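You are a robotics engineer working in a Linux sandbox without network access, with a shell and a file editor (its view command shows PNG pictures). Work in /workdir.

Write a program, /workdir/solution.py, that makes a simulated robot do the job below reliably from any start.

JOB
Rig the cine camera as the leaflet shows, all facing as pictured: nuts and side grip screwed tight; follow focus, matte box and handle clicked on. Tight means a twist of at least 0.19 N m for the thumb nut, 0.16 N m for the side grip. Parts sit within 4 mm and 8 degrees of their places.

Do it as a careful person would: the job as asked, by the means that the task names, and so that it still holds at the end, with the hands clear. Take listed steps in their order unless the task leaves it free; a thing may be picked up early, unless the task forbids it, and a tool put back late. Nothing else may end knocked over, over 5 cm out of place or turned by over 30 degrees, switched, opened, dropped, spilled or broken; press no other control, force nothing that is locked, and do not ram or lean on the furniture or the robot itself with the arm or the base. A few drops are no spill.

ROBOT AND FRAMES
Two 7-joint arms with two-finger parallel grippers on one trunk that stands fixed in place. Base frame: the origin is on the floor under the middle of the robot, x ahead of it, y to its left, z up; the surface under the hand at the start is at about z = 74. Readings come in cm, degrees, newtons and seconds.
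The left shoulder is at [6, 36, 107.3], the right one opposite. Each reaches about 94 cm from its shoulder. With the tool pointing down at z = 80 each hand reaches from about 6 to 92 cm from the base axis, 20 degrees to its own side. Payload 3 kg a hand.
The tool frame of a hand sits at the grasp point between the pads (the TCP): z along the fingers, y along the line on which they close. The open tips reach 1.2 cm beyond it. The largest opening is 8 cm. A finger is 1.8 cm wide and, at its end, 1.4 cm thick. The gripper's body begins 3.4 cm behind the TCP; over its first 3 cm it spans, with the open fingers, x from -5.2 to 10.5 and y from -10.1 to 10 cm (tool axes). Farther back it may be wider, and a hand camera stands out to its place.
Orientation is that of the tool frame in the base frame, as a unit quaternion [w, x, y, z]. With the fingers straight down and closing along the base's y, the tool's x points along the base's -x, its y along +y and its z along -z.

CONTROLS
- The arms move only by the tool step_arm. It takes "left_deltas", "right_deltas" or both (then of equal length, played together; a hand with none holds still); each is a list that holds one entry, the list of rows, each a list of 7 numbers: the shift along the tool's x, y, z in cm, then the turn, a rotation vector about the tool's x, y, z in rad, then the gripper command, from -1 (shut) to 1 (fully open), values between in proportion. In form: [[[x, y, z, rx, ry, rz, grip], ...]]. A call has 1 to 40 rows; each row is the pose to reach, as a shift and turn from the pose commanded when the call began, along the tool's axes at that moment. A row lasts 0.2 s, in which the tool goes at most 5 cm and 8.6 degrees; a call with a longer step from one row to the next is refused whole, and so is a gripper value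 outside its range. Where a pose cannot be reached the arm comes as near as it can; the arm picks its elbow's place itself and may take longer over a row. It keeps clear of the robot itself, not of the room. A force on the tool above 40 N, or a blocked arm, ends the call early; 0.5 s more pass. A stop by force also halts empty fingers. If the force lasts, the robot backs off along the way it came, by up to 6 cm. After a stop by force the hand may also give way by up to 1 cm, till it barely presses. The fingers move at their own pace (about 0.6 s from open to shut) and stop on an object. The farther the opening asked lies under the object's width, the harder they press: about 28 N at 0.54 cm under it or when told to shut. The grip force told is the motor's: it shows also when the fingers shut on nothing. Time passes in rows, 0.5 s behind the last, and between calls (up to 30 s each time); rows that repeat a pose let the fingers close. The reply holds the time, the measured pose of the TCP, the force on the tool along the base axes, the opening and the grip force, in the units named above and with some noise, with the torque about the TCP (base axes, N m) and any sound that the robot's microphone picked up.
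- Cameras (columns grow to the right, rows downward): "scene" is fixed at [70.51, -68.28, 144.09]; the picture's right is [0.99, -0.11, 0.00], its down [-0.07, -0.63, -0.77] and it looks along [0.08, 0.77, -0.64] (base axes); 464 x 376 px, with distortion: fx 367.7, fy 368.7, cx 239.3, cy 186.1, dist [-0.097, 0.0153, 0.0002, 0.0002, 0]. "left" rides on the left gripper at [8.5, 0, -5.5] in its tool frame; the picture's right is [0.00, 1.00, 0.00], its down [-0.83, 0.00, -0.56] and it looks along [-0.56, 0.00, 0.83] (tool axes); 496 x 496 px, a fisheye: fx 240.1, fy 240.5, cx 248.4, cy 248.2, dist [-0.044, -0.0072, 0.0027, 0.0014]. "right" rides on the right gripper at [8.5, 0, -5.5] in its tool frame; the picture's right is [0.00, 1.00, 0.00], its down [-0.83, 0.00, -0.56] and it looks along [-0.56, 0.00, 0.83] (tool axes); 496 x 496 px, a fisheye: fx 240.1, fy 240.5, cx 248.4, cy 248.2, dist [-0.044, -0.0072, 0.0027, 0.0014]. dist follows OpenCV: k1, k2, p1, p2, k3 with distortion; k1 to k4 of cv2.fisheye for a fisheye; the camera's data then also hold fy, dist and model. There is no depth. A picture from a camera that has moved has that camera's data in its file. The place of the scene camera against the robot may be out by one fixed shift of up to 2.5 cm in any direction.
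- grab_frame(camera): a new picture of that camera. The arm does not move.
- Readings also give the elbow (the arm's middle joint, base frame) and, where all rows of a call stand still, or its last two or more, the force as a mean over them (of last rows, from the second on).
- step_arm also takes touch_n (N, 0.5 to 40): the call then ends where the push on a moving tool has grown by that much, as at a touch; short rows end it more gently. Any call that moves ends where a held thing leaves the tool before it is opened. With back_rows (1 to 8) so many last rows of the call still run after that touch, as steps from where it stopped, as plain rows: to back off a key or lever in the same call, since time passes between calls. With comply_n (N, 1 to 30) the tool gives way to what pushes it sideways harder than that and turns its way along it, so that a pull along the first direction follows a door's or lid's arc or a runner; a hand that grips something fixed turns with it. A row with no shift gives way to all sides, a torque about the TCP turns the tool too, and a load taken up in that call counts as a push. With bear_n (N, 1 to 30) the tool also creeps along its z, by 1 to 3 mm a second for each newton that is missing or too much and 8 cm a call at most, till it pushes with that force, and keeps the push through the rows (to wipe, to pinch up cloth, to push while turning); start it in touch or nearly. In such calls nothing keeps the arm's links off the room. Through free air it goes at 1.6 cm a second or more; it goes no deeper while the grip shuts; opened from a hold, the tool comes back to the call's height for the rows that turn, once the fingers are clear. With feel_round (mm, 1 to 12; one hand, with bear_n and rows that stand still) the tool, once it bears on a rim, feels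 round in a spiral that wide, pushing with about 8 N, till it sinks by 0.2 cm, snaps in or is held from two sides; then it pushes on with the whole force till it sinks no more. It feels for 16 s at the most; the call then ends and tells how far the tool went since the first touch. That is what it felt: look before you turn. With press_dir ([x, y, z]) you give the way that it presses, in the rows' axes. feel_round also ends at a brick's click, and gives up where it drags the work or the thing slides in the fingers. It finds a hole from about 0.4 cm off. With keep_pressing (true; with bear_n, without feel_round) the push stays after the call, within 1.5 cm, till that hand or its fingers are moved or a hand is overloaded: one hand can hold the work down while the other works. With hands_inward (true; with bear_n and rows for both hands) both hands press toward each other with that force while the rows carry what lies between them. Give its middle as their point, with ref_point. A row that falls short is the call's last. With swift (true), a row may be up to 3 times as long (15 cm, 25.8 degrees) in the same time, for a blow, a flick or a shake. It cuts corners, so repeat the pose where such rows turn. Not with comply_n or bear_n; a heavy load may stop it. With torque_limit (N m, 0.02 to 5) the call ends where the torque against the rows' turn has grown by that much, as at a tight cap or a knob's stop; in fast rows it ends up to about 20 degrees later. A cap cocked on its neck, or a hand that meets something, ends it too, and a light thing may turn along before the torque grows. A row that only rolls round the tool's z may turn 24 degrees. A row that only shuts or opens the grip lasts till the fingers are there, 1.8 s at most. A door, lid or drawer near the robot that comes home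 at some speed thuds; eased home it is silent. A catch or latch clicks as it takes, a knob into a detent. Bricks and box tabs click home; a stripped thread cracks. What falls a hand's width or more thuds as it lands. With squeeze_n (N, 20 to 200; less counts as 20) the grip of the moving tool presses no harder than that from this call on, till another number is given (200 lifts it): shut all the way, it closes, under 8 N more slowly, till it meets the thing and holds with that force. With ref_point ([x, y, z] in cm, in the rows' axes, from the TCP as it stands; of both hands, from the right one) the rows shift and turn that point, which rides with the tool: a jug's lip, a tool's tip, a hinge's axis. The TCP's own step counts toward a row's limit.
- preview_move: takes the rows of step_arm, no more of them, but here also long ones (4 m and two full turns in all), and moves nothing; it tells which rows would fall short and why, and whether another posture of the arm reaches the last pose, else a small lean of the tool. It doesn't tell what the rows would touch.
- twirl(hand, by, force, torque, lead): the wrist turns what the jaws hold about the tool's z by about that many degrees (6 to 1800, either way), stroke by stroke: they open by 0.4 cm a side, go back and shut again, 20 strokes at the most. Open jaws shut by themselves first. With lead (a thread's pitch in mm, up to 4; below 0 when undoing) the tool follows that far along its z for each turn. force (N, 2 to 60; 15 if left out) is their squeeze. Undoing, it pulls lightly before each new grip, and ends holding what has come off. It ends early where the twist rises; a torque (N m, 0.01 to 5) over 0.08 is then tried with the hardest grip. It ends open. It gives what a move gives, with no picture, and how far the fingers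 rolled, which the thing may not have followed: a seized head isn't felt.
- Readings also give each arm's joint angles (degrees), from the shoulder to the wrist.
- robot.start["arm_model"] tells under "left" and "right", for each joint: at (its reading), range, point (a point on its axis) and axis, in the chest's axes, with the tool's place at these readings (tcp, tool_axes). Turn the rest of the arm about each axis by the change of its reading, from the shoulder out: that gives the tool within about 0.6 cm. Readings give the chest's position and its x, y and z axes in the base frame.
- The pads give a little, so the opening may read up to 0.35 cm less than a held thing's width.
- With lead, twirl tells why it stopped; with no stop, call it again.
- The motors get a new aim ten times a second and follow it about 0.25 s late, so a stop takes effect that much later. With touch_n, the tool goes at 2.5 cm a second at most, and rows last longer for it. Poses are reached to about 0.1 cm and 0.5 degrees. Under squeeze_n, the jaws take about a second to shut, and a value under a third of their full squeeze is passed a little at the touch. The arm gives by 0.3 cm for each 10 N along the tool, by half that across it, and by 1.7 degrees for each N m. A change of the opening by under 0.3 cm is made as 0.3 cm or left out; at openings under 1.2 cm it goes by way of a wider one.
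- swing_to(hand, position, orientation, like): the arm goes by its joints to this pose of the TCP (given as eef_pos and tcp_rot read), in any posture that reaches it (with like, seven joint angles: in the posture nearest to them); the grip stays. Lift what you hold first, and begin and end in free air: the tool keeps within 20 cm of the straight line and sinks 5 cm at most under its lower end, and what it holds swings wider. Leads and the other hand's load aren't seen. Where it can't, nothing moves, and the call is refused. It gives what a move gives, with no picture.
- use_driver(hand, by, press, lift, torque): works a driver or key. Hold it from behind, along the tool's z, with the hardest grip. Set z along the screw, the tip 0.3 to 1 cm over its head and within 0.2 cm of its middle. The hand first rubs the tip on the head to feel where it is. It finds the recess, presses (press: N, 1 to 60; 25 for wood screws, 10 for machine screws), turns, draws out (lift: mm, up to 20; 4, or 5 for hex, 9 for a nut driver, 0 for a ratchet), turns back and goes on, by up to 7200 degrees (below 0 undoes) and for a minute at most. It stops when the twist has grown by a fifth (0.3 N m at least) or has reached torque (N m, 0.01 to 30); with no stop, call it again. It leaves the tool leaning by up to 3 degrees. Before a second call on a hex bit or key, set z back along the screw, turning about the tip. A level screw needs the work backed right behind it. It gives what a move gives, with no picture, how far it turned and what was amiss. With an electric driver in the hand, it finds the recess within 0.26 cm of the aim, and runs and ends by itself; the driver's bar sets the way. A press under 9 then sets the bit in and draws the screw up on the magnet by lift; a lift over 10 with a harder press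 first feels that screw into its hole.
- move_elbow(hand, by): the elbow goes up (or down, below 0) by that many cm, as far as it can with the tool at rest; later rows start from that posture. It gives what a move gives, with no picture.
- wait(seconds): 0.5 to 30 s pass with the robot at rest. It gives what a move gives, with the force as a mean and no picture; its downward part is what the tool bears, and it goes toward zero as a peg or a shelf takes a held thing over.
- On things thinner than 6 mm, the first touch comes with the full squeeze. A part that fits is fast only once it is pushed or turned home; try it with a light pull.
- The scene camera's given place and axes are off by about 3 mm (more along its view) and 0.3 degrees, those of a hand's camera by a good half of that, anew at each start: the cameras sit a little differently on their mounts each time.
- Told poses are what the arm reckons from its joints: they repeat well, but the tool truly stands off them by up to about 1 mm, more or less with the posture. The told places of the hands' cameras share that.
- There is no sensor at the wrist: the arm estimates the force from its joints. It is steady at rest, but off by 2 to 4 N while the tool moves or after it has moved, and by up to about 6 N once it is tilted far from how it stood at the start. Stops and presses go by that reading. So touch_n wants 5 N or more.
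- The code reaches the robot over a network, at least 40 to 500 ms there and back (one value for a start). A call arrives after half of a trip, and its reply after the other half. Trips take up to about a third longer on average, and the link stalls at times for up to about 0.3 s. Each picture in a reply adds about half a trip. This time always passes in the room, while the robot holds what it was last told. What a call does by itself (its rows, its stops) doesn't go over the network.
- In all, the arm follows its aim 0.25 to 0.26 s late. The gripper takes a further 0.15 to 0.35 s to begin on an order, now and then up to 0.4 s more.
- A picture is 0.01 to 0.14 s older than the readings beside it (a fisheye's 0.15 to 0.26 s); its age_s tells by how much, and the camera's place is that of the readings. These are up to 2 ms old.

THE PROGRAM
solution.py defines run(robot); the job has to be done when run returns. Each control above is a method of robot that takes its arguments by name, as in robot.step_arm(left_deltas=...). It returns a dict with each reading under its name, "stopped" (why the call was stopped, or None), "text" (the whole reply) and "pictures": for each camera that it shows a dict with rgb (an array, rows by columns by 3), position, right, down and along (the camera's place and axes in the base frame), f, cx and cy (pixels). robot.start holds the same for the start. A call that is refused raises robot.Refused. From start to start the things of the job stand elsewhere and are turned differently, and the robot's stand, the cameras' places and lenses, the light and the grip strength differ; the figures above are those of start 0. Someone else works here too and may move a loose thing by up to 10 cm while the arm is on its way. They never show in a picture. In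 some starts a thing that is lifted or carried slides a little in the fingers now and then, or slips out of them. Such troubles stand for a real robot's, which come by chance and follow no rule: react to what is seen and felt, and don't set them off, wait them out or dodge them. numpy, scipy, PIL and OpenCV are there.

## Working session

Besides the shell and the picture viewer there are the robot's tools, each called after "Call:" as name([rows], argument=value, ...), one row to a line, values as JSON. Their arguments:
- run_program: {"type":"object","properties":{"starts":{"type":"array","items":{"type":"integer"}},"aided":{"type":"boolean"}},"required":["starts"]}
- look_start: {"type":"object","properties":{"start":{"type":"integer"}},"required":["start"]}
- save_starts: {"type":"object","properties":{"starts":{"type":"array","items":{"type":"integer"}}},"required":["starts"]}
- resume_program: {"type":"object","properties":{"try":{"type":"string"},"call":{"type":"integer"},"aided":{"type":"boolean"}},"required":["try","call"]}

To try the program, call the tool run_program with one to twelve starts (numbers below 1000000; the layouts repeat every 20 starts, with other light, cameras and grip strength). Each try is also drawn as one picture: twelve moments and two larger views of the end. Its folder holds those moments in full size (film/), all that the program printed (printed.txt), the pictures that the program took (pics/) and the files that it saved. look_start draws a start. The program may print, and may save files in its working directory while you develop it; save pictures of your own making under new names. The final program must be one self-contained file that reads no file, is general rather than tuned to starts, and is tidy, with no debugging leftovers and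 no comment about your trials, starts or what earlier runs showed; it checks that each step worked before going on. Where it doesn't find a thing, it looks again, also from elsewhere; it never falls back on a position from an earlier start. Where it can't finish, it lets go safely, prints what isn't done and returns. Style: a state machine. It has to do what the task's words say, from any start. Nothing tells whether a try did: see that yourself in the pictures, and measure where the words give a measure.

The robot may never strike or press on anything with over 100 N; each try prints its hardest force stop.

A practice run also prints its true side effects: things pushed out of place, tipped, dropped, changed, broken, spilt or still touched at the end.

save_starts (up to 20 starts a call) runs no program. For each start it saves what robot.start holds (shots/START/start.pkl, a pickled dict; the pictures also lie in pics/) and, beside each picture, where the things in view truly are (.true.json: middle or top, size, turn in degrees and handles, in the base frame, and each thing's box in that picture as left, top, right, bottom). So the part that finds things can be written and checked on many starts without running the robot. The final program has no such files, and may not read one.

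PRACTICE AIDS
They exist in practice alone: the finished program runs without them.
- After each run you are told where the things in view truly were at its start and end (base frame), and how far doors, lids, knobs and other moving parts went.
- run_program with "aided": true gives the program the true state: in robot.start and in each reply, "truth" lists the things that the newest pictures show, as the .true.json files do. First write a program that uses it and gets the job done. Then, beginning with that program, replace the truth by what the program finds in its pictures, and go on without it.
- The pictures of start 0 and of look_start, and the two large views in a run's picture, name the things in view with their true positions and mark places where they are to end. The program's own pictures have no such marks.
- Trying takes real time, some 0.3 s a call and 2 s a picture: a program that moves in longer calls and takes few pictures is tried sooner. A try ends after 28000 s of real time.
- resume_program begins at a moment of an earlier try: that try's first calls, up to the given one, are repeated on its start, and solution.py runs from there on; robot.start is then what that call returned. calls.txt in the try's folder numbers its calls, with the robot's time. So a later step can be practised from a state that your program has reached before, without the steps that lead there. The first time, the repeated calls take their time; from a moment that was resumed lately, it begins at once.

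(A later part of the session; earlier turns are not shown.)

```bash
cd /workdir; cat src/00_head.py src/10_shape.py src/20_models.py src/25_kinds.py
```

```text
"""Rig the cine camera as the leaflet shows.

Every part is a small 3-D model.  The models are fitted to the edges in the hand
cameras' pictures, on the table and in the fingers, and a state machine takes
the parts through the leaflet's steps.  Lengths are cm; a pose is a 4x4 matrix.
"""
import copy
import itertools
import re

import cv2
import numpy as np
from scipy.ndimage import distance_transform_edt
from scipy.spatial import ConvexHull
from scipy.spatial.transform import Rotation


# ---------------------------------------------------------------- geometry

def unit(v):
    v = np.asarray(v, float)
    return v / (np.linalg.norm(v, axis=-1, keepdims=True) + 1e-12)


def turn(axis, degrees):
    return Rotation.from_euler(axis, degrees, degrees=True).as_matrix()


def pose(at=(0, 0, 0), rot=None):
    m = np.eye(4)
    m[:3, 3] = at
    if rot is not None:
        m[:3, :3] = rot
    return m


def inverse(m):
    return pose(-m[:3, :3].T @ m[:3, 3], m[:3, :3].T)


def apply(m, points):
    return np.asarray(points, float) @ m[:3, :3].T + m[:3, 3]


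def shifted(m, by):
    return pose(m[:3, 3] + by, m[:3, :3])


def nudged(m, twist):
    """The pose shifted by twist[:3] and turned about its origin by twist[3:]."""
    return pose(m[:3, 3] + twist[:3], Rotation.from_rotvec(twist[3:]).as_matrix() @ m[:3, :3])


def twist_between(a, b):
    """The twist that nudges pose a into pose b."""
    return np.r_[b[:3, 3] - a[:3, 3], Rotation.from_matrix(b[:3, :3] @ a[:3, :3].T).as_rotvec()]


def gap_between(a, b):
    """Distance (cm) and angle (degrees) between two poses."""
    twist = twist_between(a, b)
    return np.linalg.norm(twist[:3]), np.degrees(np.linalg.norm(twist[3:]))


def heading(m):
    return np.degrees(np.arctan2(m[1, 0], m[0, 0]))


def tilt(m):
    return np.degrees(np.arccos(np.clip(m[2, 2], -1, 1)))


def lean(tool):
    """Degrees between a hand's fingers and straight down."""
    return 180 - tilt(tool)


def backed(tool, by):
    return tool @ pose((0, 0, -by))


def wrap(degrees):
    return (degrees + 180) % 360 - 180


TABLE = 74.0
UP = np.array([0.0, 0.0, 1.0])
DOWN = np.diag([-1.0, 1.0, -1.0])


# ---------------------------------------------------------------- shapes

class Solid:
    """A convex body, lofted through rings of corners."""

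    def __init__(self, rings, paint):
        rings = np.asarray(rings, float)
        levels, sides = rings.shape[:2]
        self.rings, self.paint = rings, paint
        self.corners = rings.reshape(-1, 3)
        self.centre = (self.corners.min(0) + self.corners.max(0)) / 2
        self.radius = np.linalg.norm(self.corners - self.centre, axis=1).max()
        ahead = np.roll(rings, -1, axis=1)
        walls = np.cross(ahead[1:] - rings[:-1], rings[1:] - ahead[:-1]).reshape(-1, 3)
        caps = np.cross(rings, ahead).sum(1)[[0, -1]]
        normals = unit(np.vstack([walls, caps]))
        anchors = np.vstack([rings[:-1].reshape(-1, 3), rings[0, 0], rings[-1, 0]])
        outward = np.sign(((anchors - self.corners.mean(0)) * normals).sum(1))
        self.normals = normals * outward[:, None]
        self.offsets = (self.normals * anchors).sum(1)
        edges = []
        for level, side in itertools.product(range(levels), range(sides)):
            here = level * sides + side
            below = here - sides if level else len(walls)
            above = here if level < levels - 1 else len(walls) + 1
            edges.append((here, level * sides + (side + 1) % sides, below, above))
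            if level < levels - 1:
                edges.append((here, here + sides, here, level * sides + (side - 1) % sides))
        self.edges = np.array(edges)

    def moved(self, by):
        return Solid(apply(by, self.rings), self.paint)

    def hit(self, origin, rays):
        """Distance along each ray to the body (inf for a miss), and the face met."""
        slope = rays @ self.normals.T
        slope[np.abs(slope) < 1e-9] = 1e-9
        reach = (self.offsets - self.normals @ origin) / slope
        entry = np.where(slope < 0, reach, -np.inf)
        face = entry.argmax(1)
        near = entry[np.arange(len(rays)), face]
        far = np.where(slope > 0, reach, np.inf).min(1)
        return np.where((near < far) & (near > 0), near, np.inf), face


class Shape:
    """A union of solids, with points spread along its edges."""

    def __init__(self, solids, spacing=0.25):
        self.solids = solids
        self.corners = np.vstack([s.corners for s in solids])
        self.low, self.high = self.corners.min(0), self.corners.max(0)
        self.centre = (self.low + self.high) / 2
        self.radius = np.linalg.norm(self.corners - self.centre, axis=1).max()
        ends, faces, owner, first = [], [], [], 0
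        for k, solid in enumerate(solids):
            ends.append(solid.edges[:, :2] + first)
            faces.append(solid.normals[solid.edges[:, 2:]])
            owner += [k] * len(solid.edges)
            first += len(solid.corners)
        ends = np.vstack(ends)
        span = self.corners[ends[:, 1]] - self.corners[ends[:, 0]]
        counts = np.maximum(1, np.round(np.linalg.norm(span, axis=1) / spacing)).astype(int)
        edge = np.repeat(np.arange(len(ends)), counts)
        self.ends = ends[edge]
        self.share = np.concatenate([(np.arange(n) + 0.5) / n for n in counts])[:, None]
        self.points = self.corners[self.ends[:, 0]] + self.share * span[edge]
        self.tangents = unit(span[edge])
        self.faces = np.vstack(faces)[edge]
        self.sharp = (self.faces[:, 0] * self.faces[:, 1]).sum(1) < 0.8
        self.owner = np.array(owner)[edge]
        wire = np.vstack([self.corners, self.points])
        self.wire = wire[np.unique(np.round(wire / 0.4), axis=0, return_index=True)[1]]
        self.normals = np.vstack([s.normals for s in solids])
        self.offsets = np.concatenate([s.offsets for s in solids])
        self.firsts = np.cumsum([0] + [len(s.offsets) for s in solids[:-1]])

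    def about(self, point):
        """The same shape with its origin at the point."""
        return Shape([solid.moved(pose(-point)) for solid in self.solids], 0.15)

    def distance(self, points, most):
        """How near the points come to the shape (below 0: inside), up to `most`."""
        points = points[((points > self.low - most) & (points < self.high + most)).all(1)]
        if not len(points):
            return most
        return min(most, np.maximum.reduceat(points @ self.normals.T - self.offsets, self.firsts, axis=1).min())


def box(x0, x1, y0, y1, z0, z1, paint):
    return Solid([[(x0, y0, z), (x1, y0, z), (x1, y1, z), (x0, y1, z)] for z in (z0, z1)], paint)


def lathe(axis, u, v, profile, paint, sides=20):
    """A body of revolution; u and v place its axis, profile lists (height, radius)."""
    angle = (np.arange(sides) + 0.5) * 2 * np.pi / sides
    grow = 2 / (1 + np.cos(np.pi / sides))
    order = {"x": [2, 0, 1], "y": [0, 2, 1], "z": [0, 1, 2]}[axis]
    rings = [np.c_[u + grow * r * np.cos(angle), v + grow * r * np.sin(angle), np.full(sides, h)]
             for h, r in profile]
    return Solid(np.array(rings)[..., order], paint)


def rod(axis, u, v, h0, h1, radius, paint, sides=20):
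    return lathe(axis, u, v, [(h0, radius), (h1, radius)], paint, sides)


def prism(axis, outline, h0, h1, paint):
    order = {"x": [2, 0, 1], "y": [0, 2, 1], "z": [0, 1, 2]}[axis]
    return Solid(np.array([[(*p, h) for p in outline] for h in (h0, h1)])[..., order], paint)


def cast(bodies, origin, rays):
    """Trace rays through (shape, pose) pairs: depth, body, solid, normal and paint met."""
    depth = np.full(len(rays), np.inf)
    body, part, paint = (np.full(len(rays), -1) for _ in range(3))
    normal = np.zeros_like(rays)

    def passing(centre, radius, start, directions):
        to = centre - start
        return directions @ to > np.sqrt(to @ to - radius ** 2) if to @ to > radius ** 2 \
            else np.ones(len(directions), bool)

    for b, (shape, place) in enumerate(bodies):
        near = np.flatnonzero(passing(apply(place, shape.centre), shape.radius, origin, rays))
        if not len(near):
            continue
        start, local = apply(inverse(place), origin), rays[near] @ place[:3, :3]
        for k, solid in enumerate(shape.solids):
            some = np.flatnonzero(passing(solid.centre, solid.radius, start, local))
            if not len(some):
                continue
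            reach, face = solid.hit(start, local[some])
            closer = reach < depth[near[some]]
            at = near[some[closer]]
            depth[at], body[at], part[at], paint[at] = reach[closer], b, k, solid.paint
            normal[at] = solid.normals[face[closer]] @ place[:3, :3].T
    return depth, body, part, normal, paint


def clearance(movers, others, most=2.0):
    """The least gap between two lists of (shape, pose), up to `most`."""
    if not others:
        return most
    centres = np.array([apply(place, shape.centre) for shape, place in others])
    radii = np.array([shape.radius for shape, _ in others])
    for shape, place in movers:
        gaps = np.linalg.norm(centres - apply(place, shape.centre), axis=1) - radii - shape.radius
        for k in np.flatnonzero(gaps < max(most, 0)):
            other, where = others[k]
            relative = inverse(where) @ place
            reach = max(most, 0.01)
            most = min(most, other.distance(apply(relative, shape.wire), reach),
                       shape.distance(apply(inverse(relative), other.wire), reach))
    return most


def lowest(bodies):
    return min(apply(place, shape.corners)[:, 2].min() for shape, place in bodies)


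# ---------------------------------------------------------------- the parts
# All parts share the rig's axes: the lens looks along -x, the side grip is at -y.

BLACK, SLATE, GREY, WHITE, STEEL, RED, BLUE, ORANGE, TEAL, WOOD, HOLE, GLASS, SCREEN, FINGER, GROUND = range(15)
BOTH = (-1, 1)
SKIN = 1 / 100


def rod_base():
    solids = [box(-10.5, 13.38, -4.97, 4.97, 0.25, 0.98, SLATE),
              box(9.37, 12.5, -9.08, -4.97, 0.25, 0.98, SLATE),
              rod("z", 10.96, -7.5, 0.98, 2.2, 0.3, STEEL, 12),
              box(-2.1, 7.01, -5.38, 5.38, 0.98, 3.97, BLACK),
              box(8.25, 12.98, -3.96, 3.96, 0.98, 3.97, BLACK)]
    for s in BOTH:
        solids += [rod("x", s * 3.0, 2.58, -13.02, -2.1, 0.73, STEEL, 16),
                   rod("x", s * 3.0, 2.58, 7.01, 13.4, 0.73, STEEL, 16),
                   box(-10, 13, s * 3.5, s * 4.5, 0, 0.25, BLACK),
                   rod("z", 4.83, s * 4.2, 3.97, 13.05, 0.29, STEEL, 12),
                   box(-1.63, 6.53, s * 2.85, s * 3.2, 3.97, 4.4, BLACK),
                   box(8.63, 12.6, s * 2.8, s * 3.14, 3.97, 5.37, BLUE)]
        solids += [rod("x", s * 3.0, 2.58, x - 0.15, x + 0.15, 1.0, RED, 16) for x in (-10.99, -8.55, -5.97, -3.52)]
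    solids += [box(-1.95, -1.63, -3.2, 3.2, 3.97, 4.4, BLACK), box(6.53, 6.85, -3.2, 3.2, 3.97, 4.4, BLACK),
               box(8.27, 8.63, -3.14, 3.14, 3.97, 5.37, BLUE), box(12.6, 12.96, -3.14, 3.14, 3.97, 5.37, BLUE)]
    return solids


def follow_focus():
    return [box(-0.88, 0.88, -4.62, 4.58, 1.55, 2.35, BLACK),
            box(-0.88, 0.88, 3.8, 4.58, 0, 1.55, BLACK),
            box(-0.88, 0.88, -2.2, 2.2, 0, 1.55, BLACK),
            box(-0.88, 0.88, -4.62, -3.8, 0, 1.55, BLACK),
            box(-1.35, 1.35, -5.97, -4.62, 0, 4.52, BLACK),
            rod("y", 0, 2.61, -6.41, -5.97, 2.09, WHITE),
            rod("y", 0, 2.61, -7.7, -6.41, 1.57, BLACK),
            rod("y", 0, 2.61, -7.75, -7.7, 0.8, RED),
            rod("x", -3.55, 4.2, -0.41, 0.41, 1.05, BLUE),
            box(-0.46, 0.46, -4.62, -3.6, 2.35, 4.37, BLACK)]


def cine_camera():
    return [box(-4.0, 4.0, -2.73, 2.73, 0, 6.98, WHITE),
            rod("x", 0, 3.73, -8.35, -4.0, 2.39, BLACK), rod("x", 0, 3.73, -8.73, -8.35, 2.4, RED),
            rod("x", 0, 3.73, -9.35, -8.73, 2.39, BLACK), rod("y", -2.0, 2.45, -2.81, -2.73, 0.44, RED, 12)]


def matte_box():
    solids = [box(-0.91, 2.65, -4.39, 4.39, 2.3, 2.63, BLACK),
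              prism("z", [(-0.91, -4.39), (-2.5, -5.47), (-2.5, 5.47), (-0.91, 4.39)], 2.3, 2.63, BLACK),
              box(-2.5, -0.91, -5.18, 5.18, 10.36, 10.6, BLACK),
              box(-2.33, -1.89, -4.45, 4.45, 10.6, 10.64, WHITE),
              box(0.01, 1.75, -2.2, 2.2, 0, 2.3, BLACK)]
    for s in BOTH:
        solids += [box(-0.91, 2.65, s * 3.84, s * 4.39, 2.63, 10.6, BLACK),
                   prism("z", [(-0.91, s * 4.39), (-2.5, s * 5.47), (-2.52, s * 5.3), (-0.91, s * 4.03)],
                         2.63, 10.36, BLACK),
                   box(0.01, 1.75, s * 3.83, s * 4.59, 0, 2.3, BLACK)]
        solids += [box(x0, x1, s * 3.26, s * 3.84, 2.63, 10.6, BLACK)
                   for x0, x1 in ((-0.91, -0.32), (0.29, 1.47), (2.09, 2.65))]
    return solids


def filter_frame(paint):
    return [box(-0.3, 0.3, -3.79, 3.79, 0, 0.95, paint), box(-0.3, 0.3, -3.79, 3.79, 7.02, 7.97, paint),
            box(-0.3, 0.3, -3.79, -2.97, 0.95, 7.02, paint), box(-0.3, 0.3, 2.97, 3.79, 0.95, 7.02, paint),
            box(-0.3, 0.3, -1.27, 1.27, 7.97, 10.39, paint), box(-1 / 10, 1 / 10, -2.97, 2.97, 0.95, 7.02, GLASS)]


def battery():
    return [box(-1.88, 1.88, -2.68, 2.68, 0, 5.05, BLACK), box(-1.88, 1.88, -2.68, 2.68, 5.05, 7.15, BLUE)]


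def top_plate():
    solids = [box(-3.49, 3.49, -5.29, 5.29, 0, 0.77, SLATE),
              box(1.6, 2.6, -0.5, 0.5, 0.77, 1.7, STEEL), box(-2.7, -1.71, 3.5, 4.5, 0.77, 1.7, STEEL)]
    return solids + [rod("z", 2.1, s * 4.2, 0.77, 0.77 + SKIN, 0.36, HOLE, 12) for s in BOTH]


def cage_post():
    return [rod("z", 0, 0, 0, 7.19, 0.78, RED), rod("z", 0, 0, 7.19, 7.19 + SKIN, 0.38, HOLE, 12)]


def thumb_nut():
    return [rod("z", 0, 0, 0, 0.41, 0.7, STEEL), rod("z", 0, 0, 0.41, 1.45, 1.25, WHITE),
            rod("z", 0, 0, 1.45, 1.45 + SKIN, 0.33, HOLE, 12)]


def side_grip():
    return [rod("z", 0, 0, 0, 1.47, 1.28, STEEL),
            lathe("z", 0, 0, [(1.47, 1.29), (2.9, 1.52), (7.0, 1.53), (8.55, 1.33), (8.8, 1.07)], WOOD)]


def microphone():
    return [box(-1.09, 1.09, -1.09, 1.09, 0, 1.99, BLACK), rod("x", 0, 2.8, -0.88, 2.9, 0.95, GREY),
            lathe("x", 0, 2.8, [(-3.65, 0.85), (-3.33, 1.14), (-0.88, 1.14)], BLACK)]


def top_handle():
    return [box(-1.09, 1.09, -1.09, 1.09, 0, 3.28, BLACK), box(-1.66, 1.52, -1.03, 1.03, 3.28, 4.98, BLACK),
            box(-6.87, -1.66, -1.08, 1.08, 3.28, 4.98, WOOD), box(-7.39, -6.87, -1.03, 1.03, 3.28, 4.98, BLACK),
            box(-0.5, 0.5, -0.5, 0.5, 4.98, 5.92, STEEL)]


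def field_monitor():
    return [box(-1.1, 1.1, -1.1, 1.1, 0, 1.66, BLACK), box(-0.78, 0.78, -4.36, 4.36, 1.66, 7.15, BLACK),
            box(0.78, 0.78 + SKIN, -3.88, 3.88, 3.19, 6.66, SCREEN)]


def finger(side):
    """One finger, with its gripping face at y = 0."""
    def bent(outline, half, paint):
        return prism("x", [(side * y, z) for y, z in outline], -half, half, paint)

    return [bent([(0.03, 1.19), (0.89, 1.19), (0.89, -0.49), (0.03, -0.49)], 0.93, BLACK),
            bent([(0.89, 1.19), (1.39, 1.19), (1.39, -0.49), (0.89, -0.49)], 0.95, FINGER),
            bent([(0.89, -0.49), (1.39, -0.49), (2.64, -2.55), (1.86, -2.55)], 1.02, FINGER),
            bent([(1.0, -2.55), (2.64, -2.55), (2.64, -3.4), (1.0, -3.4)], 1.02, FINGER)]


def palm():
    """The gripper's body, wrist and camera in the tool frame."""
    def ring(half_x, half_y, z):
        return [(-half_x, -half_y, z), (half_x, -half_y, z), (half_x, half_y, z), (-half_x, half_y, z)]

    return [Solid([ring(1.8, 9.9, -3.4), ring(2.1, 10.2, -4.5), ring(3.0, 10.2, -11.2)], FINGER),
            box(-5.3, -3.0, -1.8, 1.8, -8.4, -4.4, FINGER),
            prism("y", [(8.9, -5.0), (10.7, -6.5), (9.4, -8.6), (3.0, -10.4), (3.0, -9.0)], -1.4, 1.4, FINGER),
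            rod("z", 0, 0, -30, -11.2, 4.7, FINGER, 8),
            prism("z", [(4, 0), (8.5, 4.5), (4.5, 9.3), (0, 4)], -16, -11.3, FINGER)]


PALM = Shape(palm(), 0.4)
FINGERS = [Shape(finger(side), 0.15) for side in BOTH]


def gripper(tool, opening):
    """The hand as (shape, pose) pairs."""
    return [(PALM, tool)] + [(shape, tool @ pose((0, side * opening / 2, 0))) for side, shape in zip(BOTH, FINGERS)]




class Pinch:
    """Where the fingers close on a part: along `axis`, on `width` cm round `centre`.

    An inside pinch enters a hollow with the fingers closer together and then spreads them.
    One that doesn't `mount` only serves to move the part about on the table.
    """

    def __init__(self, axis, centre, width, inside=False, mounts=True):
        self.axis, self.centre, self.width = np.eye(3)["xyz".index(axis)], np.array(centre, float), width
        self.inside, self.mounts = inside, mounts
        self.openings = [width - 0.9] if inside else [min(8.0, width + more) for more in (2.0, 1.2, 0.55)]

    def tools(self):
        """The hand's poses all round the closing line, in the part's frame."""
        ahead = np.array([1.0, 0, 0]) if self.axis[2] else -UP
        for side, angle in itertools.product(BOTH, range(-180, 180, 15)):
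            z = Rotation.from_rotvec(self.axis * np.radians(angle)).apply(ahead)
            yield pose(self.centre, np.c_[np.cross(side * self.axis, z), side * self.axis, z])


class Kind:
    """A sort of part.  `fold` counts the turns about its z that leave it the same (0: any).

    `perch` is the height of the rails on which it may lie; `upright` tells if it stands by itself.
    """

    def __init__(self, solids, pinches, fold=1, perch=0.0, upright=True):
        self.shape, self.pinches = Shape(solids), pinches
        self.fold, self.perch, self.upright = fold, perch, upright
        self.mass = np.average([solid.corners.mean(0) for solid in solids], 0,
                               [ConvexHull(solid.corners).volume for solid in solids])
        self.rests = [self.tidied(rest) for rest in self.find_rests()]
        self.grips = [(pinch, twin @ tool) for pinch in pinches for tool in pinch.tools()
                      for twin in self.twins()[:1 if fold else 6]]
        self.patterns = {}

    def find_rests(self):
        """The poses in which the part lies steadily on a level top, the upright one first."""
        corners, mass = self.shape.corners, self.mass
        hull = ConvexHull(corners)
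        depths = -hull.equations @ np.r_[mass, 1]
        downs = [-UP]
        for k in np.argsort(depths):
            down = hull.equations[k, :3]
            steady = depths[k] <= depths[hull.equations[:, :3] @ down > 0.97].min() + 1e-6
            inside = (hull.equations @ np.r_[mass + (depths[k] - 1e-3) * down, 1] < 0).all()
            if steady and inside and not any(self.alike(down, other) for other in downs):
                downs.append(down)
        rots = [Rotation.align_vectors([-UP], [down])[0].as_matrix() for down in downs]
        spans = [corners @ rot.T for rot in rots]
        return [pose(-np.r_[(s.min(0) + s.max(0))[:2] / 2, s[:, 2].min()], rot) for rot, s in zip(rots, spans)]

    def alike(self, one, other):
        """Whether two directions in the part's frame are about the same to it."""
        if not self.fold:
            return abs(np.arccos(np.clip(one[2], -1, 1)) - np.arccos(np.clip(other[2], -1, 1))) < 0.4
        return any(one @ turn("z", 360 * k / self.fold) @ other > 0.92 for k in range(self.fold))

    def twins(self):
        """The turns that leave the part the same."""
        return [pose(rot=turn("z", angle)) for angle in range(0, 360, 360 // (self.fold or 12))]

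    def stands(self, rest):
        """Whether the part can be set down in that rest without toppling."""
        place = self.rests[rest]
        corners = apply(place, self.shape.corners) - apply(place, self.mass)
        rocked = [turn("z", bearing) @ turn("x", 8) @ UP for bearing in range(0, 360, 30)]
        return self.upright if rest == 0 else (corners @ np.transpose(rocked)).min(0).max() < corners[:, 2].min()

    def tidied(self, place):
        """The pose with a round part's y laid level, and a part that nearly stands stood straight."""
        if tilt(place) < 3 and not self.perch:
            rot = turn("z", heading(place) if self.fold else 0)
            return pose(apply(place, self.shape.centre) - rot @ self.shape.centre, rot)
        return place if self.fold else place @ pose(rot=turn("z", np.degrees(np.arctan2(place[2, 1], place[2, 0]))))


def aside(axis, centre, width):
    return Pinch(axis, centre, width, mounts=False)


BASE = Kind(rod_base(), [Pinch("x", (2.45, 0, 5.25), 5.25, inside=True), aside("y", (10.6, 0, 5.4), 6.28)]
            + [aside("y", (-9.77, side * 3, 2.7), 1.46) for side in BOTH])
del BASE.rests[1:]
FOCUS = Kind(follow_focus(), [Pinch("x", (0, 0, 2.0), 1.76), aside("y", (0, -5.13, 3.9), 5.2),
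                              aside("y", (0, -6.15, 2.6), 3.13), aside("z", (0, 0, 1.2), 2.35)])
GRIP = Kind(side_grip(), [Pinch("y", (0, 0, 8.9), 2.9), aside("y", (0, 0, 6.5), 3.05)], fold=0)
POST = Kind(cage_post(), [Pinch("y", (0, 0, 6.3), 1.56)], fold=0)
CAMERA = Kind(cine_camera(), [Pinch("y", (-1.5, 0, 5.8), 5.5), aside("y", (-3, 0, 3.5), 5.5), aside("y", (2.8, 0, 3.5), 5.5),
                              aside("y", (-1.5, 0, 1.2), 5.5), aside("z", (-3, 1.5, 3.5), 6.98), aside("z", (-3, -1.5, 3.5), 6.98)])
MATTE = Kind(matte_box(), [Pinch("y", (0.88, 0, 10.3), 3.9, inside=True), Pinch("y", (1.1, 0, 10.6), 3.9, inside=True)])
TEAL_FILTER, ORANGE_FILTER = (Kind(filter_frame(paint), [Pinch("y", (0, 0, 9.6), 2.55)], fold=2, upright=False)
                              for paint in (TEAL, ORANGE))
PLATE = Kind(top_plate(), [Pinch("x", (0, 0, 1.25), 6.98)] + [aside("x", (0, side * 4, 0.4), 6.98) for side in BOTH], perch=0.9)
NUT = Kind(thumb_nut(), [Pinch("y", (0, 0, 1.6), 2.5), aside("y", (0, 0, 0.9), 2.5)], fold=0)
MIC = Kind(microphone(), [Pinch("y", (0.15, 0, 2.8), 2.18), aside("x", (-0.37, 0, 2.8), 6.55), aside("z", (0.15, 0, 1.9), 3.75)])
BATTERY = Kind(battery(), [Pinch("y", (0, 0, 6.0), 5.36), Pinch("x", (0, 0, 6.0), 3.76),
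                           aside("y", (0, 0, 1.2), 5.36), aside("x", (0, 0, 1.2), 3.76)], fold=2)
HANDLE = Kind(top_handle(), [Pinch("y", (0, 0, 4.0), 2.1), aside("x", (0, 0, 1.9), 2.18), aside("z", (-3, 0, 4.13), 1.7)],
              upright=False)
MONITOR = Kind(field_monitor(), [Pinch("x", (0, 0, 6.0), 1.56), aside("y", (0, 0, 0.9), 2.2), aside("z", (0, 3, 4.4), 5.49),
                                 aside("z", (0, -3, 4.4), 5.49)])
```

```bash
cd /workdir; cat src/30_view.py src/35_fit.py src/40_find.py
```

```text
# ---------------------------------------------------------------- pictures

# Each paint against the bare table, in log units: lightness of top and side faces,
# the spread of lightness, red minus green, blue minus green.
TONES = np.array([[-0.95, -1.25, 0.30, -0.03, 0.07], [-0.58, -0.76, 0.22, -0.04, 0.07],
                  [-0.22, -0.35, 0.18, -0.05, 0.09], [0.15, -0.20, 0.22, -0.05, 0.06],
                  [-0.02, -0.30, 0.35, -0.03, 0.06], [-0.72, -1.15, 0.35, 1.00, -0.07],
                  [-0.45, -0.75, 0.30, -0.36, 0.55], [-0.45, -0.85, 0.30, 0.55, -0.57],
                  [-0.37, -0.85, 0.30, -0.85, 0.02], [-0.60, -0.84, 0.20, 0.24, -0.15],
                  [-0.90, -0.90, 0.80, 0.00, 0.05], [-0.85, -0.85, 0.50, 0.00, 0.00],
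                  [-0.70, -0.70, 0.60, 0.00, 0.00], [0.10, 0.10, 0.25, -0.06, 0.10]])


def mismatch(tones, paint, upward=0.5):
    """How unlike a paint the given tones are, in standard deviations squared."""
    top, side, spread, red, blue = np.moveaxis(TONES[np.minimum(paint, FINGER)], -1, 0)
    hue = np.stack([red, blue], -1)
    vivid = np.linalg.norm(hue, axis=-1)
    off = tones[..., 1:] - hue
    paler = (off * unit(hue)).sum(-1)
    error = ((tones[..., 0] - side - upward * (top - side)) / spread) ** 2 \
        + (paler / (0.03 + 0.25 * vivid)) ** 2 + ((off ** 2).sum(-1) - paler ** 2) / (0.05 + 0.08 * vivid) ** 2
    return np.where(np.isin(paint, (HOLE, GLASS, SCREEN, GROUND)), 1.0, error)


class View:
    """One picture with its camera.  `place` has the columns right, down, along."""

    def __init__(self, picture):
        self.place = pose(picture["position"], Rotation.from_matrix(
            np.array([picture["right"], picture["down"], picture["along"]], float).T).as_matrix())
        self.focal = np.array([picture["f"], picture.get("fy", picture["f"])])
        self.middle = np.array([picture["cx"], picture["cy"]]) - 0.5
        self.dist = np.asarray(picture["dist"], float)
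        self.rgb = np.asarray(picture["rgb"], np.float32)
        self.white = np.full(3, 170, np.float32)
        self.bodies = []

    def moved(self, by):
        """The same picture, with its camera and all that it hides carried by a pose."""
        view = copy.copy(self)
        view.place = by @ self.place
        view.bodies = [(shape, by @ place) for shape, place in self.bodies]
        return view

    def bend(self, angle):
        a2, k = angle * angle, self.dist
        return 1 + a2 * (k[0] + a2 * (k[1] + a2 * (k[2] + a2 * k[3])))

    def project(self, points):
        c = (points - self.place[:3, 3]) @ self.place[:3, :3]
        off = np.hypot(c[..., 0], c[..., 1]) + 1e-9
        angle = np.arctan2(off, c[..., 2])
        return c[..., :2] * (angle * self.bend(np.minimum(angle, 1.3)) / off)[..., None] * self.focal + self.middle

    def rays(self, pixels):
        flat = (pixels - self.middle) / self.focal
        off = np.hypot(flat[..., 0], flat[..., 1]) + 1e-9
        angle = off
        for _ in range(6):
            angle = off / self.bend(np.minimum(angle, 1.3))
        c = np.concatenate([flat * (np.sin(angle) / off)[..., None], np.cos(angle)[..., None]], -1)
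        return c @ self.place[:3, :3].T

    def shows(self, pixels, margin=0):
        return np.linalg.norm(pixels - self.middle, axis=-1) < 238 - margin

    def sees(self, point):
        """Whether the point lies in the picture, and not behind a hand."""
        eye = self.place[:3, 3]
        return self.shows(self.project(point), 12) and cast(self.bodies, eye, unit([point - eye]))[1][0] < 0

    def balance(self, others):
        """Take the commonest light colour in the picture, the table's, as its white."""
        pixels = np.indices((80, 66)).reshape(2, -1).T * 6.0 + 10
        pixels = pixels[self.shows(pixels, 20)]
        rays = self.rays(pixels)
        free = cast(self.bodies + others, self.place[:3, 3], rays)[1] < 0
        pixels = pixels[free & (rays[:, 2] < -0.35)]
        if len(pixels) > 50:
            logs = np.log(self.sample(cv2.blur(self.rgb, (3, 3)), pixels[None])[0] + 8)
            mode = np.median(logs[logs.mean(1) >= np.percentile(logs.mean(1), 65)], 0)
            for _ in range(8):
                light = (logs - mode).mean(1, keepdims=True)
                near = np.exp(-0.5 * ((light[:, 0] / 0.12) ** 2 + (((logs - mode - light) / 0.02) ** 2).sum(1)))
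                mode = np.average(logs, 0, near + 1e-12)
            self.white = np.float32(np.exp(mode) - 8)

    def sample(self, image, pixels):
        grid = pixels.reshape(-1, pixels.shape[-2], 2).astype(np.float32)
        out = cv2.remap(image, grid[..., 0], grid[..., 1], cv2.INTER_LINEAR, borderMode=cv2.BORDER_REPLICATE)
        return out.reshape(pixels.shape[:-1] + image.shape[2:])

    def tones(self, rgb):
        logs = np.log(rgb / self.white + 0.08)
        return np.stack([logs.mean(-1), logs[..., 0] - logs[..., 1], logs[..., 2] - logs[..., 1]], -1)


class Outline:
    """The edge points of a body that a view shows, and the paint on either side of each."""

    def __init__(self, view, shape, place, others, most=400):
        eye = view.place[:3, 3]
        sight = shape.points - apply(inverse(place), eye)
        facing = np.einsum("nkj,nj->nk", shape.faces, sight) < 0
        rim = facing[:, 0] != facing[:, 1]
        across = np.linalg.norm(np.cross(unit(sight), shape.tangents), axis=1)
        index = np.flatnonzero((rim | (shape.sharp & facing[:, 0])) & (across > 0.2))
        index = index[view.shows(view.project(apply(place, shape.points[index])), 4)]
        if len(index) > 3 * most:
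            index = index[np.linspace(0, len(index) - 1, 3 * most).astype(int)]
        points = apply(place, shape.points[index])
        pixels = view.project(points)
        along = unit(view.project(points + 0.01 * shape.tangents[index] @ place[:3, :3].T) - pixels)
        normals = along[:, ::-1] * [1, -1]
        rays = view.rays(np.concatenate([pixels, pixels - 1.3 * normals, pixels + 1.3 * normals]))
        depth, body, part, normal, paint = (
            a.reshape(3, len(index), *a.shape[1:]) for a in cast([(shape, place)] + others, eye, rays))
        own = (body == 0) & (part == shape.owner[index])
        distance = np.linalg.norm(points - eye, axis=1)
        depth = np.minimum(depth, 1e3)
        bent = (normal[1] * normal[2]).sum(1) < 0.8
        stepped = (np.abs(depth[1] - depth[2]) > 0.6) & ((body[1] != body[2]) | (part[1] != part[2]))
        keep = (depth[0] > distance - 0.06) & (own[1] | own[2]) & ((paint[1] != paint[2]) | bent | stepped) \
            & ~((body[1:] > 0) & (depth[1:] < distance - 0.3)).any(0)
        keep = np.flatnonzero(keep)
        if len(keep) > most:
            keep = keep[np.linspace(0, len(keep) - 1, most).astype(int)]
        self.index, self.points = index[keep], shape.points[index[keep]]
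        self.pixels, self.normals = pixels[keep], normals[keep]
        self.paints = np.where(paint[1:, keep] < 0, GROUND, paint[1:, keep]).T


# ---------------------------------------------------------------- fitting a model to pictures

SURE, LIKELY, FAINT = 0.5, 0.3, 0.22


class Edges:
    """How much each outline point looks like its edge, at offsets along its normal in the picture."""
    STEP = 0.5

    def __init__(self, shape, place, views, others, reach):
        self.offsets = np.arange(-reach, reach + 0.01, self.STEP)
        wider = np.arange(-reach - 2.5, reach + 2.51, self.STEP)
        rows = [np.zeros((0, len(self.offsets)))] * 2 + [np.zeros((0, 6)), np.zeros(0, bool), np.zeros(0, int)]
        for view in views:
            outline = Outline(view, shape, place, others + view.bodies)
            if len(outline.index) < 5:
                continue
            along = outline.normals[:, None, ::-1] * [-1, 1]
            pixels = outline.pixels[:, None] + wider[:, None] * outline.normals[:, None]
            profile = sum(view.sample(view.rgb, pixels + k * along) for k in (-1.5, -0.5, 0.5, 1.5)) / 4
            root = np.sqrt(profile / view.white + 0.03)
            rise = root[:, 7:-3] + root[:, 6:-4] - root[:, 4:-6] - root[:, 3:-7]
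            tones = view.tones(profile)
            unlike = mismatch(tones[:, :-8, :], outline.paints[:, :1])[:, 1:-1] \
                + mismatch(tones[:, 8:], outline.paints[:, 1:])[:, 1:-1]
            points = apply(place, outline.points)
            slope = np.stack([((view.project(points + 1e-3 * axis) - outline.pixels) * outline.normals).sum(1)
                              for axis in np.eye(3)], 1) * 1e3
            found = [np.linalg.norm(rise, axis=2), 1 / (1 + (unlike / 14) ** 2),
                     np.c_[slope, np.cross(points - place[:3, 3], slope)],
                     outline.paints[:, 0] != outline.paints[:, 1], shape.owner[outline.index]]
            rows = [np.concatenate(pair) for pair in zip(rows, found)]
        self.strength, self.likeness, self.jacobian, self.contrast, self.owner = rows
        s = self.strength
        crest = np.zeros_like(s, bool)
        crest[:, 1:-1] = (s[:, 1:-1] >= s[:, :-2]) & (s[:, 1:-1] > s[:, 2:])
        self.peaks = crest * np.clip((s - 0.03) / 0.13, 0, 1) * (0.2 + 0.8 * self.likeness)
        before, after = np.roll(s, 1, 1), np.roll(s, -1, 1)
        self.exact = self.offsets + self.STEP * np.clip(
            0.5 * (before - after) / np.minimum(before - 2 * s + after, -1e-9), -1, 1)

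    def __len__(self):
        return len(self.strength)

    def telling(self):
        """How much each point says: most on small solids, where paints meet and in rare directions."""
        shifts = unit(self.jacobian[:, :3])
        rarity = (shifts @ np.linalg.inv(shifts.T @ shifts + 0.02 * len(self) * np.eye(3)) * shifts).sum(1)
        return (0.3 + self.contrast) * rarity / np.sqrt(np.bincount(self.owner)[self.owner] + 20)

    def comb(self, spread, tries=1200):
        """The twist that brings most points onto edges, by a shrinking random search."""
        random = np.random.default_rng(0)
        some = np.linspace(0, len(self) - 1, min(len(self), 400)).astype(int)
        peaks, best = self.peaks[some], np.zeros((1, 6))
        for share in (1.0, 0.45, 0.2, 0.08):
            blur = (0.6 + share * self.offsets[-1] / 8) / self.STEP
            gain = peaks.copy()
            for k in range(1, int(2.5 * blur) + 1):
                fade = np.exp(-0.5 * (k / blur) ** 2)
                gain[:, k:] = np.maximum(gain[:, k:], fade * peaks[:, :-k])
                gain[:, :-k] = np.maximum(gain[:, :-k], fade * peaks[:, k:])
            gain[:, [0, -1]] = 0
            twists = best[np.arange(tries) % len(best)] + share * random.normal(size=(tries, 6)) * spread
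            twists[:len(best)] = best
            at = np.round((self.jacobian[some] @ twists.T - self.offsets[0]) / self.STEP).astype(int)
            score = np.take_along_axis(gain, np.clip(at, 0, len(self.offsets) - 1), 1).mean(0)
            best = twists[np.argsort(0.002 * ((twists / spread) ** 2).sum(1) - score)[:16]]
        return best[0]

    def nearest(self, twist, blur):
        """For each point the offset of the edge that it would follow, and how far that is trusted."""
        miss = self.exact - (self.jacobian @ twist)[:, None]
        weight = self.peaks / (1 + (miss / blur) ** 2) ** 2
        rows, pick = np.arange(len(self)), weight.argmax(1)
        return self.exact[rows, pick], weight[rows, pick]


class Fit:
    """A shape's pose, fitted to the edges in some views.

    `spread` holds the standard deviations of the first guess along and about the axes of the
    views' frame (cm, degrees).  `score` is the share of the outline that lies on fitting edges.
    """

    def __init__(self, shape, guess, views, spread, others=()):
        spread = np.r_[spread[:3], np.radians(spread[3:])]
        self.shape, self.place, self.error = shape, guess, spread
        self.score, self.merit, self.count = 0.0, 0.0, 0
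        nearest = min(np.linalg.norm(view.place[:3, 3] - apply(guess, shape.centre)) for view in views)
        doubt = 240 / nearest * (spread[:3].max() + 0.5 * shape.radius * spread[3:].max())
        for share in (1.0, 0.4, 0, 0) if doubt > 3 else (1.0, 0):
            edges = Edges(shape, self.place, views, list(others), min(36, round(3 + 2 * share * doubt)))
            if len(edges) < 15:
                return
            twist = edges.comb(share * spread) if share else np.zeros(6)
            sofar = twist_between(guess, self.place)
            for blur in (1.5, 1.2, 1.0, 0.8):
                offset, weight = edges.nearest(twist, blur)
                trust = edges.jacobian.T * weight * 0.5
                information = trust @ edges.jacobian + np.diag(spread ** -2)
                twist = np.linalg.solve(information, trust @ offset - sofar / spread ** 2)
            self.place = nudged(self.place, twist)
        weight = edges.nearest(twist, 1.5)[1]
        self.count = len(edges)
        self.score = np.average(weight, weights=edges.telling())
        self.error = np.sqrt(np.diag(np.linalg.inv(information)))



    def judge(self, views, others):
        """Set `merit`: the score, lessened where the faces have other colours or the place is taken."""
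        self.agreement = agreement(self.shape, self.place, views, others)
        overlap = -clearance([(self.shape, self.place)], list(others), 0)
        self.merit = self.score * self.agreement * (1 if overlap < 0.3 else 0.5)
        return self


def agreement(shape, place, views, others):
    """How well the pictures show the body's paints where its faces would be, from 0 to 1."""
    likeness, area = np.zeros(WOOD + 1), np.zeros(WOOD + 1)
    for view in views:
        corners = view.project(apply(place, shape.corners))
        low, high = np.maximum(corners.min(0), 0), np.minimum(corners.max(0), 496)
        pixels = Grid(low, high, max(1.0, np.sqrt(abs(np.prod(high - low)) / 1500))).cells.reshape(-1, 2)
        pixels = pixels[view.shows(pixels, 2)]
        _, body, _, normal, paint = cast([(shape, place)] + list(others) + view.bodies,
                                         view.place[:3, 3], view.rays(pixels))
        own = (body == 0) & (paint <= WOOD)
        if own.any():
            tones = view.tones(view.sample(view.rgb, pixels[own][None])[0])
            np.add.at(likeness, paint[own], 1 / (1 + (mismatch(tones, paint[own], normal[own, 2].clip(0, 1)) / 7) ** 2))
            np.add.at(area, paint[own], 1)
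    seen = area >= 4
    return np.exp(np.average(np.log(likeness[seen] / area[seen] + 0.03), weights=area[seen] ** 0.3)) if seen.any() else 0.0


# ---------------------------------------------------------------- finding things on the table

class Grid:
    """Square cells over a level rectangle."""

    def __init__(self, low, high, size):
        self.low, self.size = np.array(low, float), size
        self.cells = np.stack(np.meshgrid(*(np.arange(a, b, size) for a, b in zip(low, high)), indexing="ij"), -1)
        self.shape = self.cells.shape[:2]

    def points(self, z):
        return np.dstack([self.cells, np.full(self.shape, z)])

    def index(self, points):
        at = np.round((points[..., :2] - self.low) / self.size).astype(int)
        return tuple(np.moveaxis(np.clip(at, 0, np.array(self.shape) - 1), -1, 0))

    def footprint(self, bodies, margin=0.0):
        covered = np.zeros(self.shape, np.uint8)
        for shape, place in bodies:
            for solid in shape.solids:
                at = np.round((apply(place, solid.corners)[:, 1::-1] - self.low[::-1]) / self.size).astype(np.int32)
                cv2.fillConvexPoly(covered, cv2.convexHull(at), 1)
        return distance_transform_edt(covered == 0) * self.size <= margin if bodies else covered > 0


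class Ground:
    """A map of the table: where it is bare, and how high the trays and the leaflet may stand."""

    def __init__(self, views, bodies):
        self.grid = grid = Grid((20, -80), (115, 80), 0.7)
        cells = grid.points(TABLE)
        total, weight = np.zeros(cells.shape), np.zeros(grid.shape)
        for view in views:
            rays, pixels = unit(cells - view.place[:3, 3]), view.project(cells)
            hidden = cast(view.bodies + bodies, view.place[:3, 3], rays.reshape(-1, 3))[1].reshape(grid.shape) >= 0
            hidden = cv2.dilate(hidden.astype(np.uint8), np.ones((3, 3)))
            worth = rays[..., 2] ** 4 * view.shows(pixels, 10) * (hidden == 0)
            total += worth[..., None] * view.tones(view.sample(cv2.blur(view.rgb, (3, 3)), pixels))
            weight += worth
        covered = grid.footprint(bodies, 1.5)
        tones = np.where(weight[..., None] > 0, total / (weight[..., None] + 1e-9), -1)
        light, cool = tones[..., 0], cv2.blur(tones[..., 2] - tones[..., 1], (3, 3))
        bare = (np.abs(light) < 0.3) & (np.abs(cool + 0.025) < 0.095)
        bare = bare[tuple(distance_transform_edt(covered, return_indices=True)[1])]
        self.bare = cv2.morphologyEx(bare.astype(np.uint8), cv2.MORPH_OPEN, np.ones((5, 5))) > 0
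        paper = ~self.bare & ~covered & (cv2.blur(light, (5, 5)) > -0.3)
        paper = cv2.morphologyEx(paper.astype(np.uint8), cv2.MORPH_OPEN, np.ones((5, 5)))
        paper = cv2.morphologyEx(paper, cv2.MORPH_CLOSE, np.ones((11, 11)))
        self.tall = np.minimum(2.0 * distance_transform_edt(paper) * grid.size, 27)
        _, labels, stats, _ = cv2.connectedComponentsWithStats(self.bare.astype(np.uint8))
        large = self.bare & (stats[labels, cv2.CC_STAT_AREA] > 0.05 * self.bare.sum())
        self.top = np.zeros(grid.shape, np.uint8)
        if large.any():
            cv2.fillConvexPoly(self.top, cv2.convexHull(np.argwhere(large)[:, ::-1].astype(np.int32)), 1)
        self.room = distance_transform_edt(self.bare) * grid.size

    def headroom(self, bodies):
        """How far the bodies stay above the leaflet."""
        points = np.vstack([apply(place, shape.wire) for shape, place in bodies])
        tall = self.tall[self.grid.index(points)]
        return np.min((points[:, 2] - TABLE - tall)[tall > 0], initial=np.inf)

    def level(self, point):
        """The height of what lies under a point: the table, or a tray's floor."""
        return TABLE if self.bare[self.grid.index(point)] else TABLE + 0.4

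    def margin(self, points):
        """How far the points lie inside the bare part of the table."""
        return self.room[self.grid.index(points)].min(-1)


def nearest_views(views, point):
    return sorted((view for view in views if view.sees(point)), key=lambda view: np.linalg.norm(view.place[:3, 3] - point))[:4]


def pattern(kind, rest):
    """What a resting part shows from above, as points with their paint or their edge's bearing."""
    if rest not in kind.patterns:
        shape, place = kind.shape, kind.rests[rest]
        random = np.random.default_rng(0)
        inner = apply(place, np.vstack([random.dirichlet(np.full(len(s.corners), 0.2), 6 + int(12 * s.radius)) @ s.corners
                                        for s in shape.solids]))
        eyes = [turn("z", bearing) @ (16, 0, 35) for bearing in range(0, 360, 45)]
        seen = np.array([cast([(shape, place)], eye, unit(inner - eye))[4] for eye in eyes])
        steady = {paint: random.permutation(inner[(seen == paint).sum(0) >= 7]) for paint in range(WOOD + 1)}
        spots = {paint: points[:int(2 * np.sqrt(len(points)))] for paint, points in steady.items() if len(points) > 3}
        above = View({"position": (0, 0, 200), "right": (1, 0, 0), "down": (0, -1, 0), "along": (0, 0, -1),
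                      "f": 2400, "cx": 0, "cy": 0, "dist": np.zeros(4), "rgb": 0})
        outline = Outline(above, shape, place, [], 50)
        bearings = np.degrees(np.arctan2(-outline.normals[:, 1], outline.normals[:, 0]))
        kind.patterns[rest] = spots, np.c_[apply(place, outline.points), bearings]
    return kind.patterns[rest]


class Search:
    """Looks for parts in a rectangle of the table, by letting paints and edges vote."""
    LEVEL, PAD = 0.5, 32

    def __init__(self, views, ground, low, high):
        self.views, self.grid, self.layers, self.pictures = views, Grid(low, high, 0.5), {}, []
        self.on_table = cv2.erode(ground.top, np.ones((3, 3)))[ground.grid.index(self.grid.cells)] > 0
        for view in views:
            soft = cv2.GaussianBlur(view.rgb, (0, 0), 1.2)[::2, ::2]
            pixels = 2.0 * np.indices(soft.shape[:2])[::-1].transpose(1, 2, 0)
            rays = view.rays(pixels[::2, ::2])
            clear = cast(view.bodies, view.place[:3, 3], rays.reshape(-1, 3))[1].reshape(rays.shape[:2]) < 0
            clear = cv2.resize(cv2.erode(clear.astype(np.uint8), np.ones((5, 5))), soft.shape[1::-1])
            tones = view.tones(soft)
            likeness = [np.float32(1 / (1 + (mismatch(tones, paint, 0.7) / 5) ** 2)) for paint in range(WOOD + 1)]
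            self.pictures.append((np.float32(clear * view.shows(pixels, 4)), np.sqrt(soft / view.white + 0.03), likeness))

    def layer(self, level):
        """For one height: each paint's likeness, then the edges at four bearings, over all views."""
        if level not in self.layers:
            cells = self.grid.points(TABLE + 0.2 + level * self.LEVEL)
            total, weight = np.zeros((WOOD + 5,) + self.grid.shape, np.float32), 1e-7
            for view, (clear, root, likeness) in zip(self.views, self.pictures):
                pixels, sight = view.project(cells) / 2, cells - view.place[:3, 3]
                worth = view.sample(clear, pixels) * (sight[..., 2] / (sight ** 2).sum(-1) * 20) ** 2
                flat = view.sample(root, pixels)
                dx, dy = cv2.Sobel(flat, -1, 0, 1) / 4, cv2.Sobel(flat, -1, 1, 0) / 4
                slopes = [np.linalg.norm(d, axis=-1) for d in (dx, (dx + dy) * 0.71, dy, (dy - dx) * 0.71)]
                edges = [np.clip((slopes[k] - 0.5 * slopes[k - 2] - 0.02) / 0.16, 0, 1) for k in range(4)]
                total += worth * np.array([view.sample(image, pixels) for image in likeness] + edges)
                weight = weight + worth
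            self.layers[level] = np.pad(np.float32(total / weight), [(0, 0)] + [(self.PAD, self.PAD)] * 2)
        return self.layers[level]

    def tally(self, points, channels):
        total = np.zeros(self.grid.shape, np.float32)
        steps = np.round(points / (self.grid.size, self.grid.size, self.LEVEL)).astype(int) + (self.PAD, self.PAD, 0)
        for (i, j, level), channel in zip(steps, channels):
            total += self.layer(level)[channel, i:i + total.shape[0], j:j + total.shape[1]]
        return total / len(points)

    def guesses(self, kind, rest, lift, others, count):
        """The best-voted poses of a part that rests in the given way, each with its vote."""
        spots, edges = pattern(kind, rest)
        round_part = not kind.fold and abs(kind.rests[rest][2, 2]) > 0.9
        yaws = [0] if round_part else np.arange(0, 360, np.clip(45 / np.abs(edges[:, :2]).max(), 4, 12))
        best, best_yaw = np.zeros(self.grid.shape), np.zeros(self.grid.shape)
        for yaw in yaws:
            spin = turn("z", yaw).T
            bearings = np.round((edges[:, 3] + yaw) / 45).astype(int) % 4
            votes = self.tally(edges[:, :3] @ spin + lift * UP, WOOD + 1 + bearings)
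            for paint, points in spots.items():
                votes *= (0.05 + self.tally(points @ spin + lift * UP, [paint] * len(points))) ** (1.5 / len(spots))
            best_yaw[votes > best] = yaw
            best = np.maximum(best, votes)
        best[self.grid.footprint(others) | ~self.on_table] *= 0.3
        found = []
        for _ in range(count):
            cell = np.unravel_index(best.argmax(), best.shape)
            at = self.grid.cells[cell]
            found.append((best[cell], pose((*at, TABLE + 0.2 + lift), turn("z", best_yaw[cell])) @ kind.rests[rest]))
            best[np.linalg.norm(self.grid.cells - at, axis=-1) < 0.4 * kind.shape.radius + 0.5] = 0
        return found

    def find(self, kind, others):
        """The best fit of the part, upright if that convinces, else lying in any way."""
        fits = []
        for ways in ({(0, 0), (0, kind.perch)}, [(rest, 0) for rest in range(1, len(kind.rests))]):
            guesses = sorted((g for way in ways for g in self.guesses(kind, *way, others, 6)), key=lambda g: -g[0])
            for vote, guess in guesses[:10]:
                if vote > 0.5 * guesses[0][0]:
                    fits += self.tried(kind, guess, others)
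            if max((fit.merit for fit in fits), default=0) > SURE:
                break
        return max(fits, key=lambda fit: fit.merit * (1.15 if tilt(fit.place) < 25 else 1), default=None)

    def tried(self, kind, guess, others):
        """Fits from a guess and from its half turns."""
        shape = kind.shape
        views = nearest_views(self.views, apply(guess, shape.centre))
        if len(views) < 2:
            return []
        rock = 7 if kind.perch or tilt(guess) > 20 else 2
        spread = np.array([0.4, 0.4, 0.3, rock, rock, 5])
        fits = [Fit(shape, guess, views, spread, others).judge(views, others)]
        flipped = fits[0].place @ pose(shape.centre, turn("z", 180)) @ pose(-shape.centre)
        if kind.fold == 1 and fits[0].score > 0.25 and flipped[2, :3] @ guess[2, :3] > 0.8:
            fits.append(Fit(shape, flipped, views, spread, others).judge(views, others))
        return fits
```

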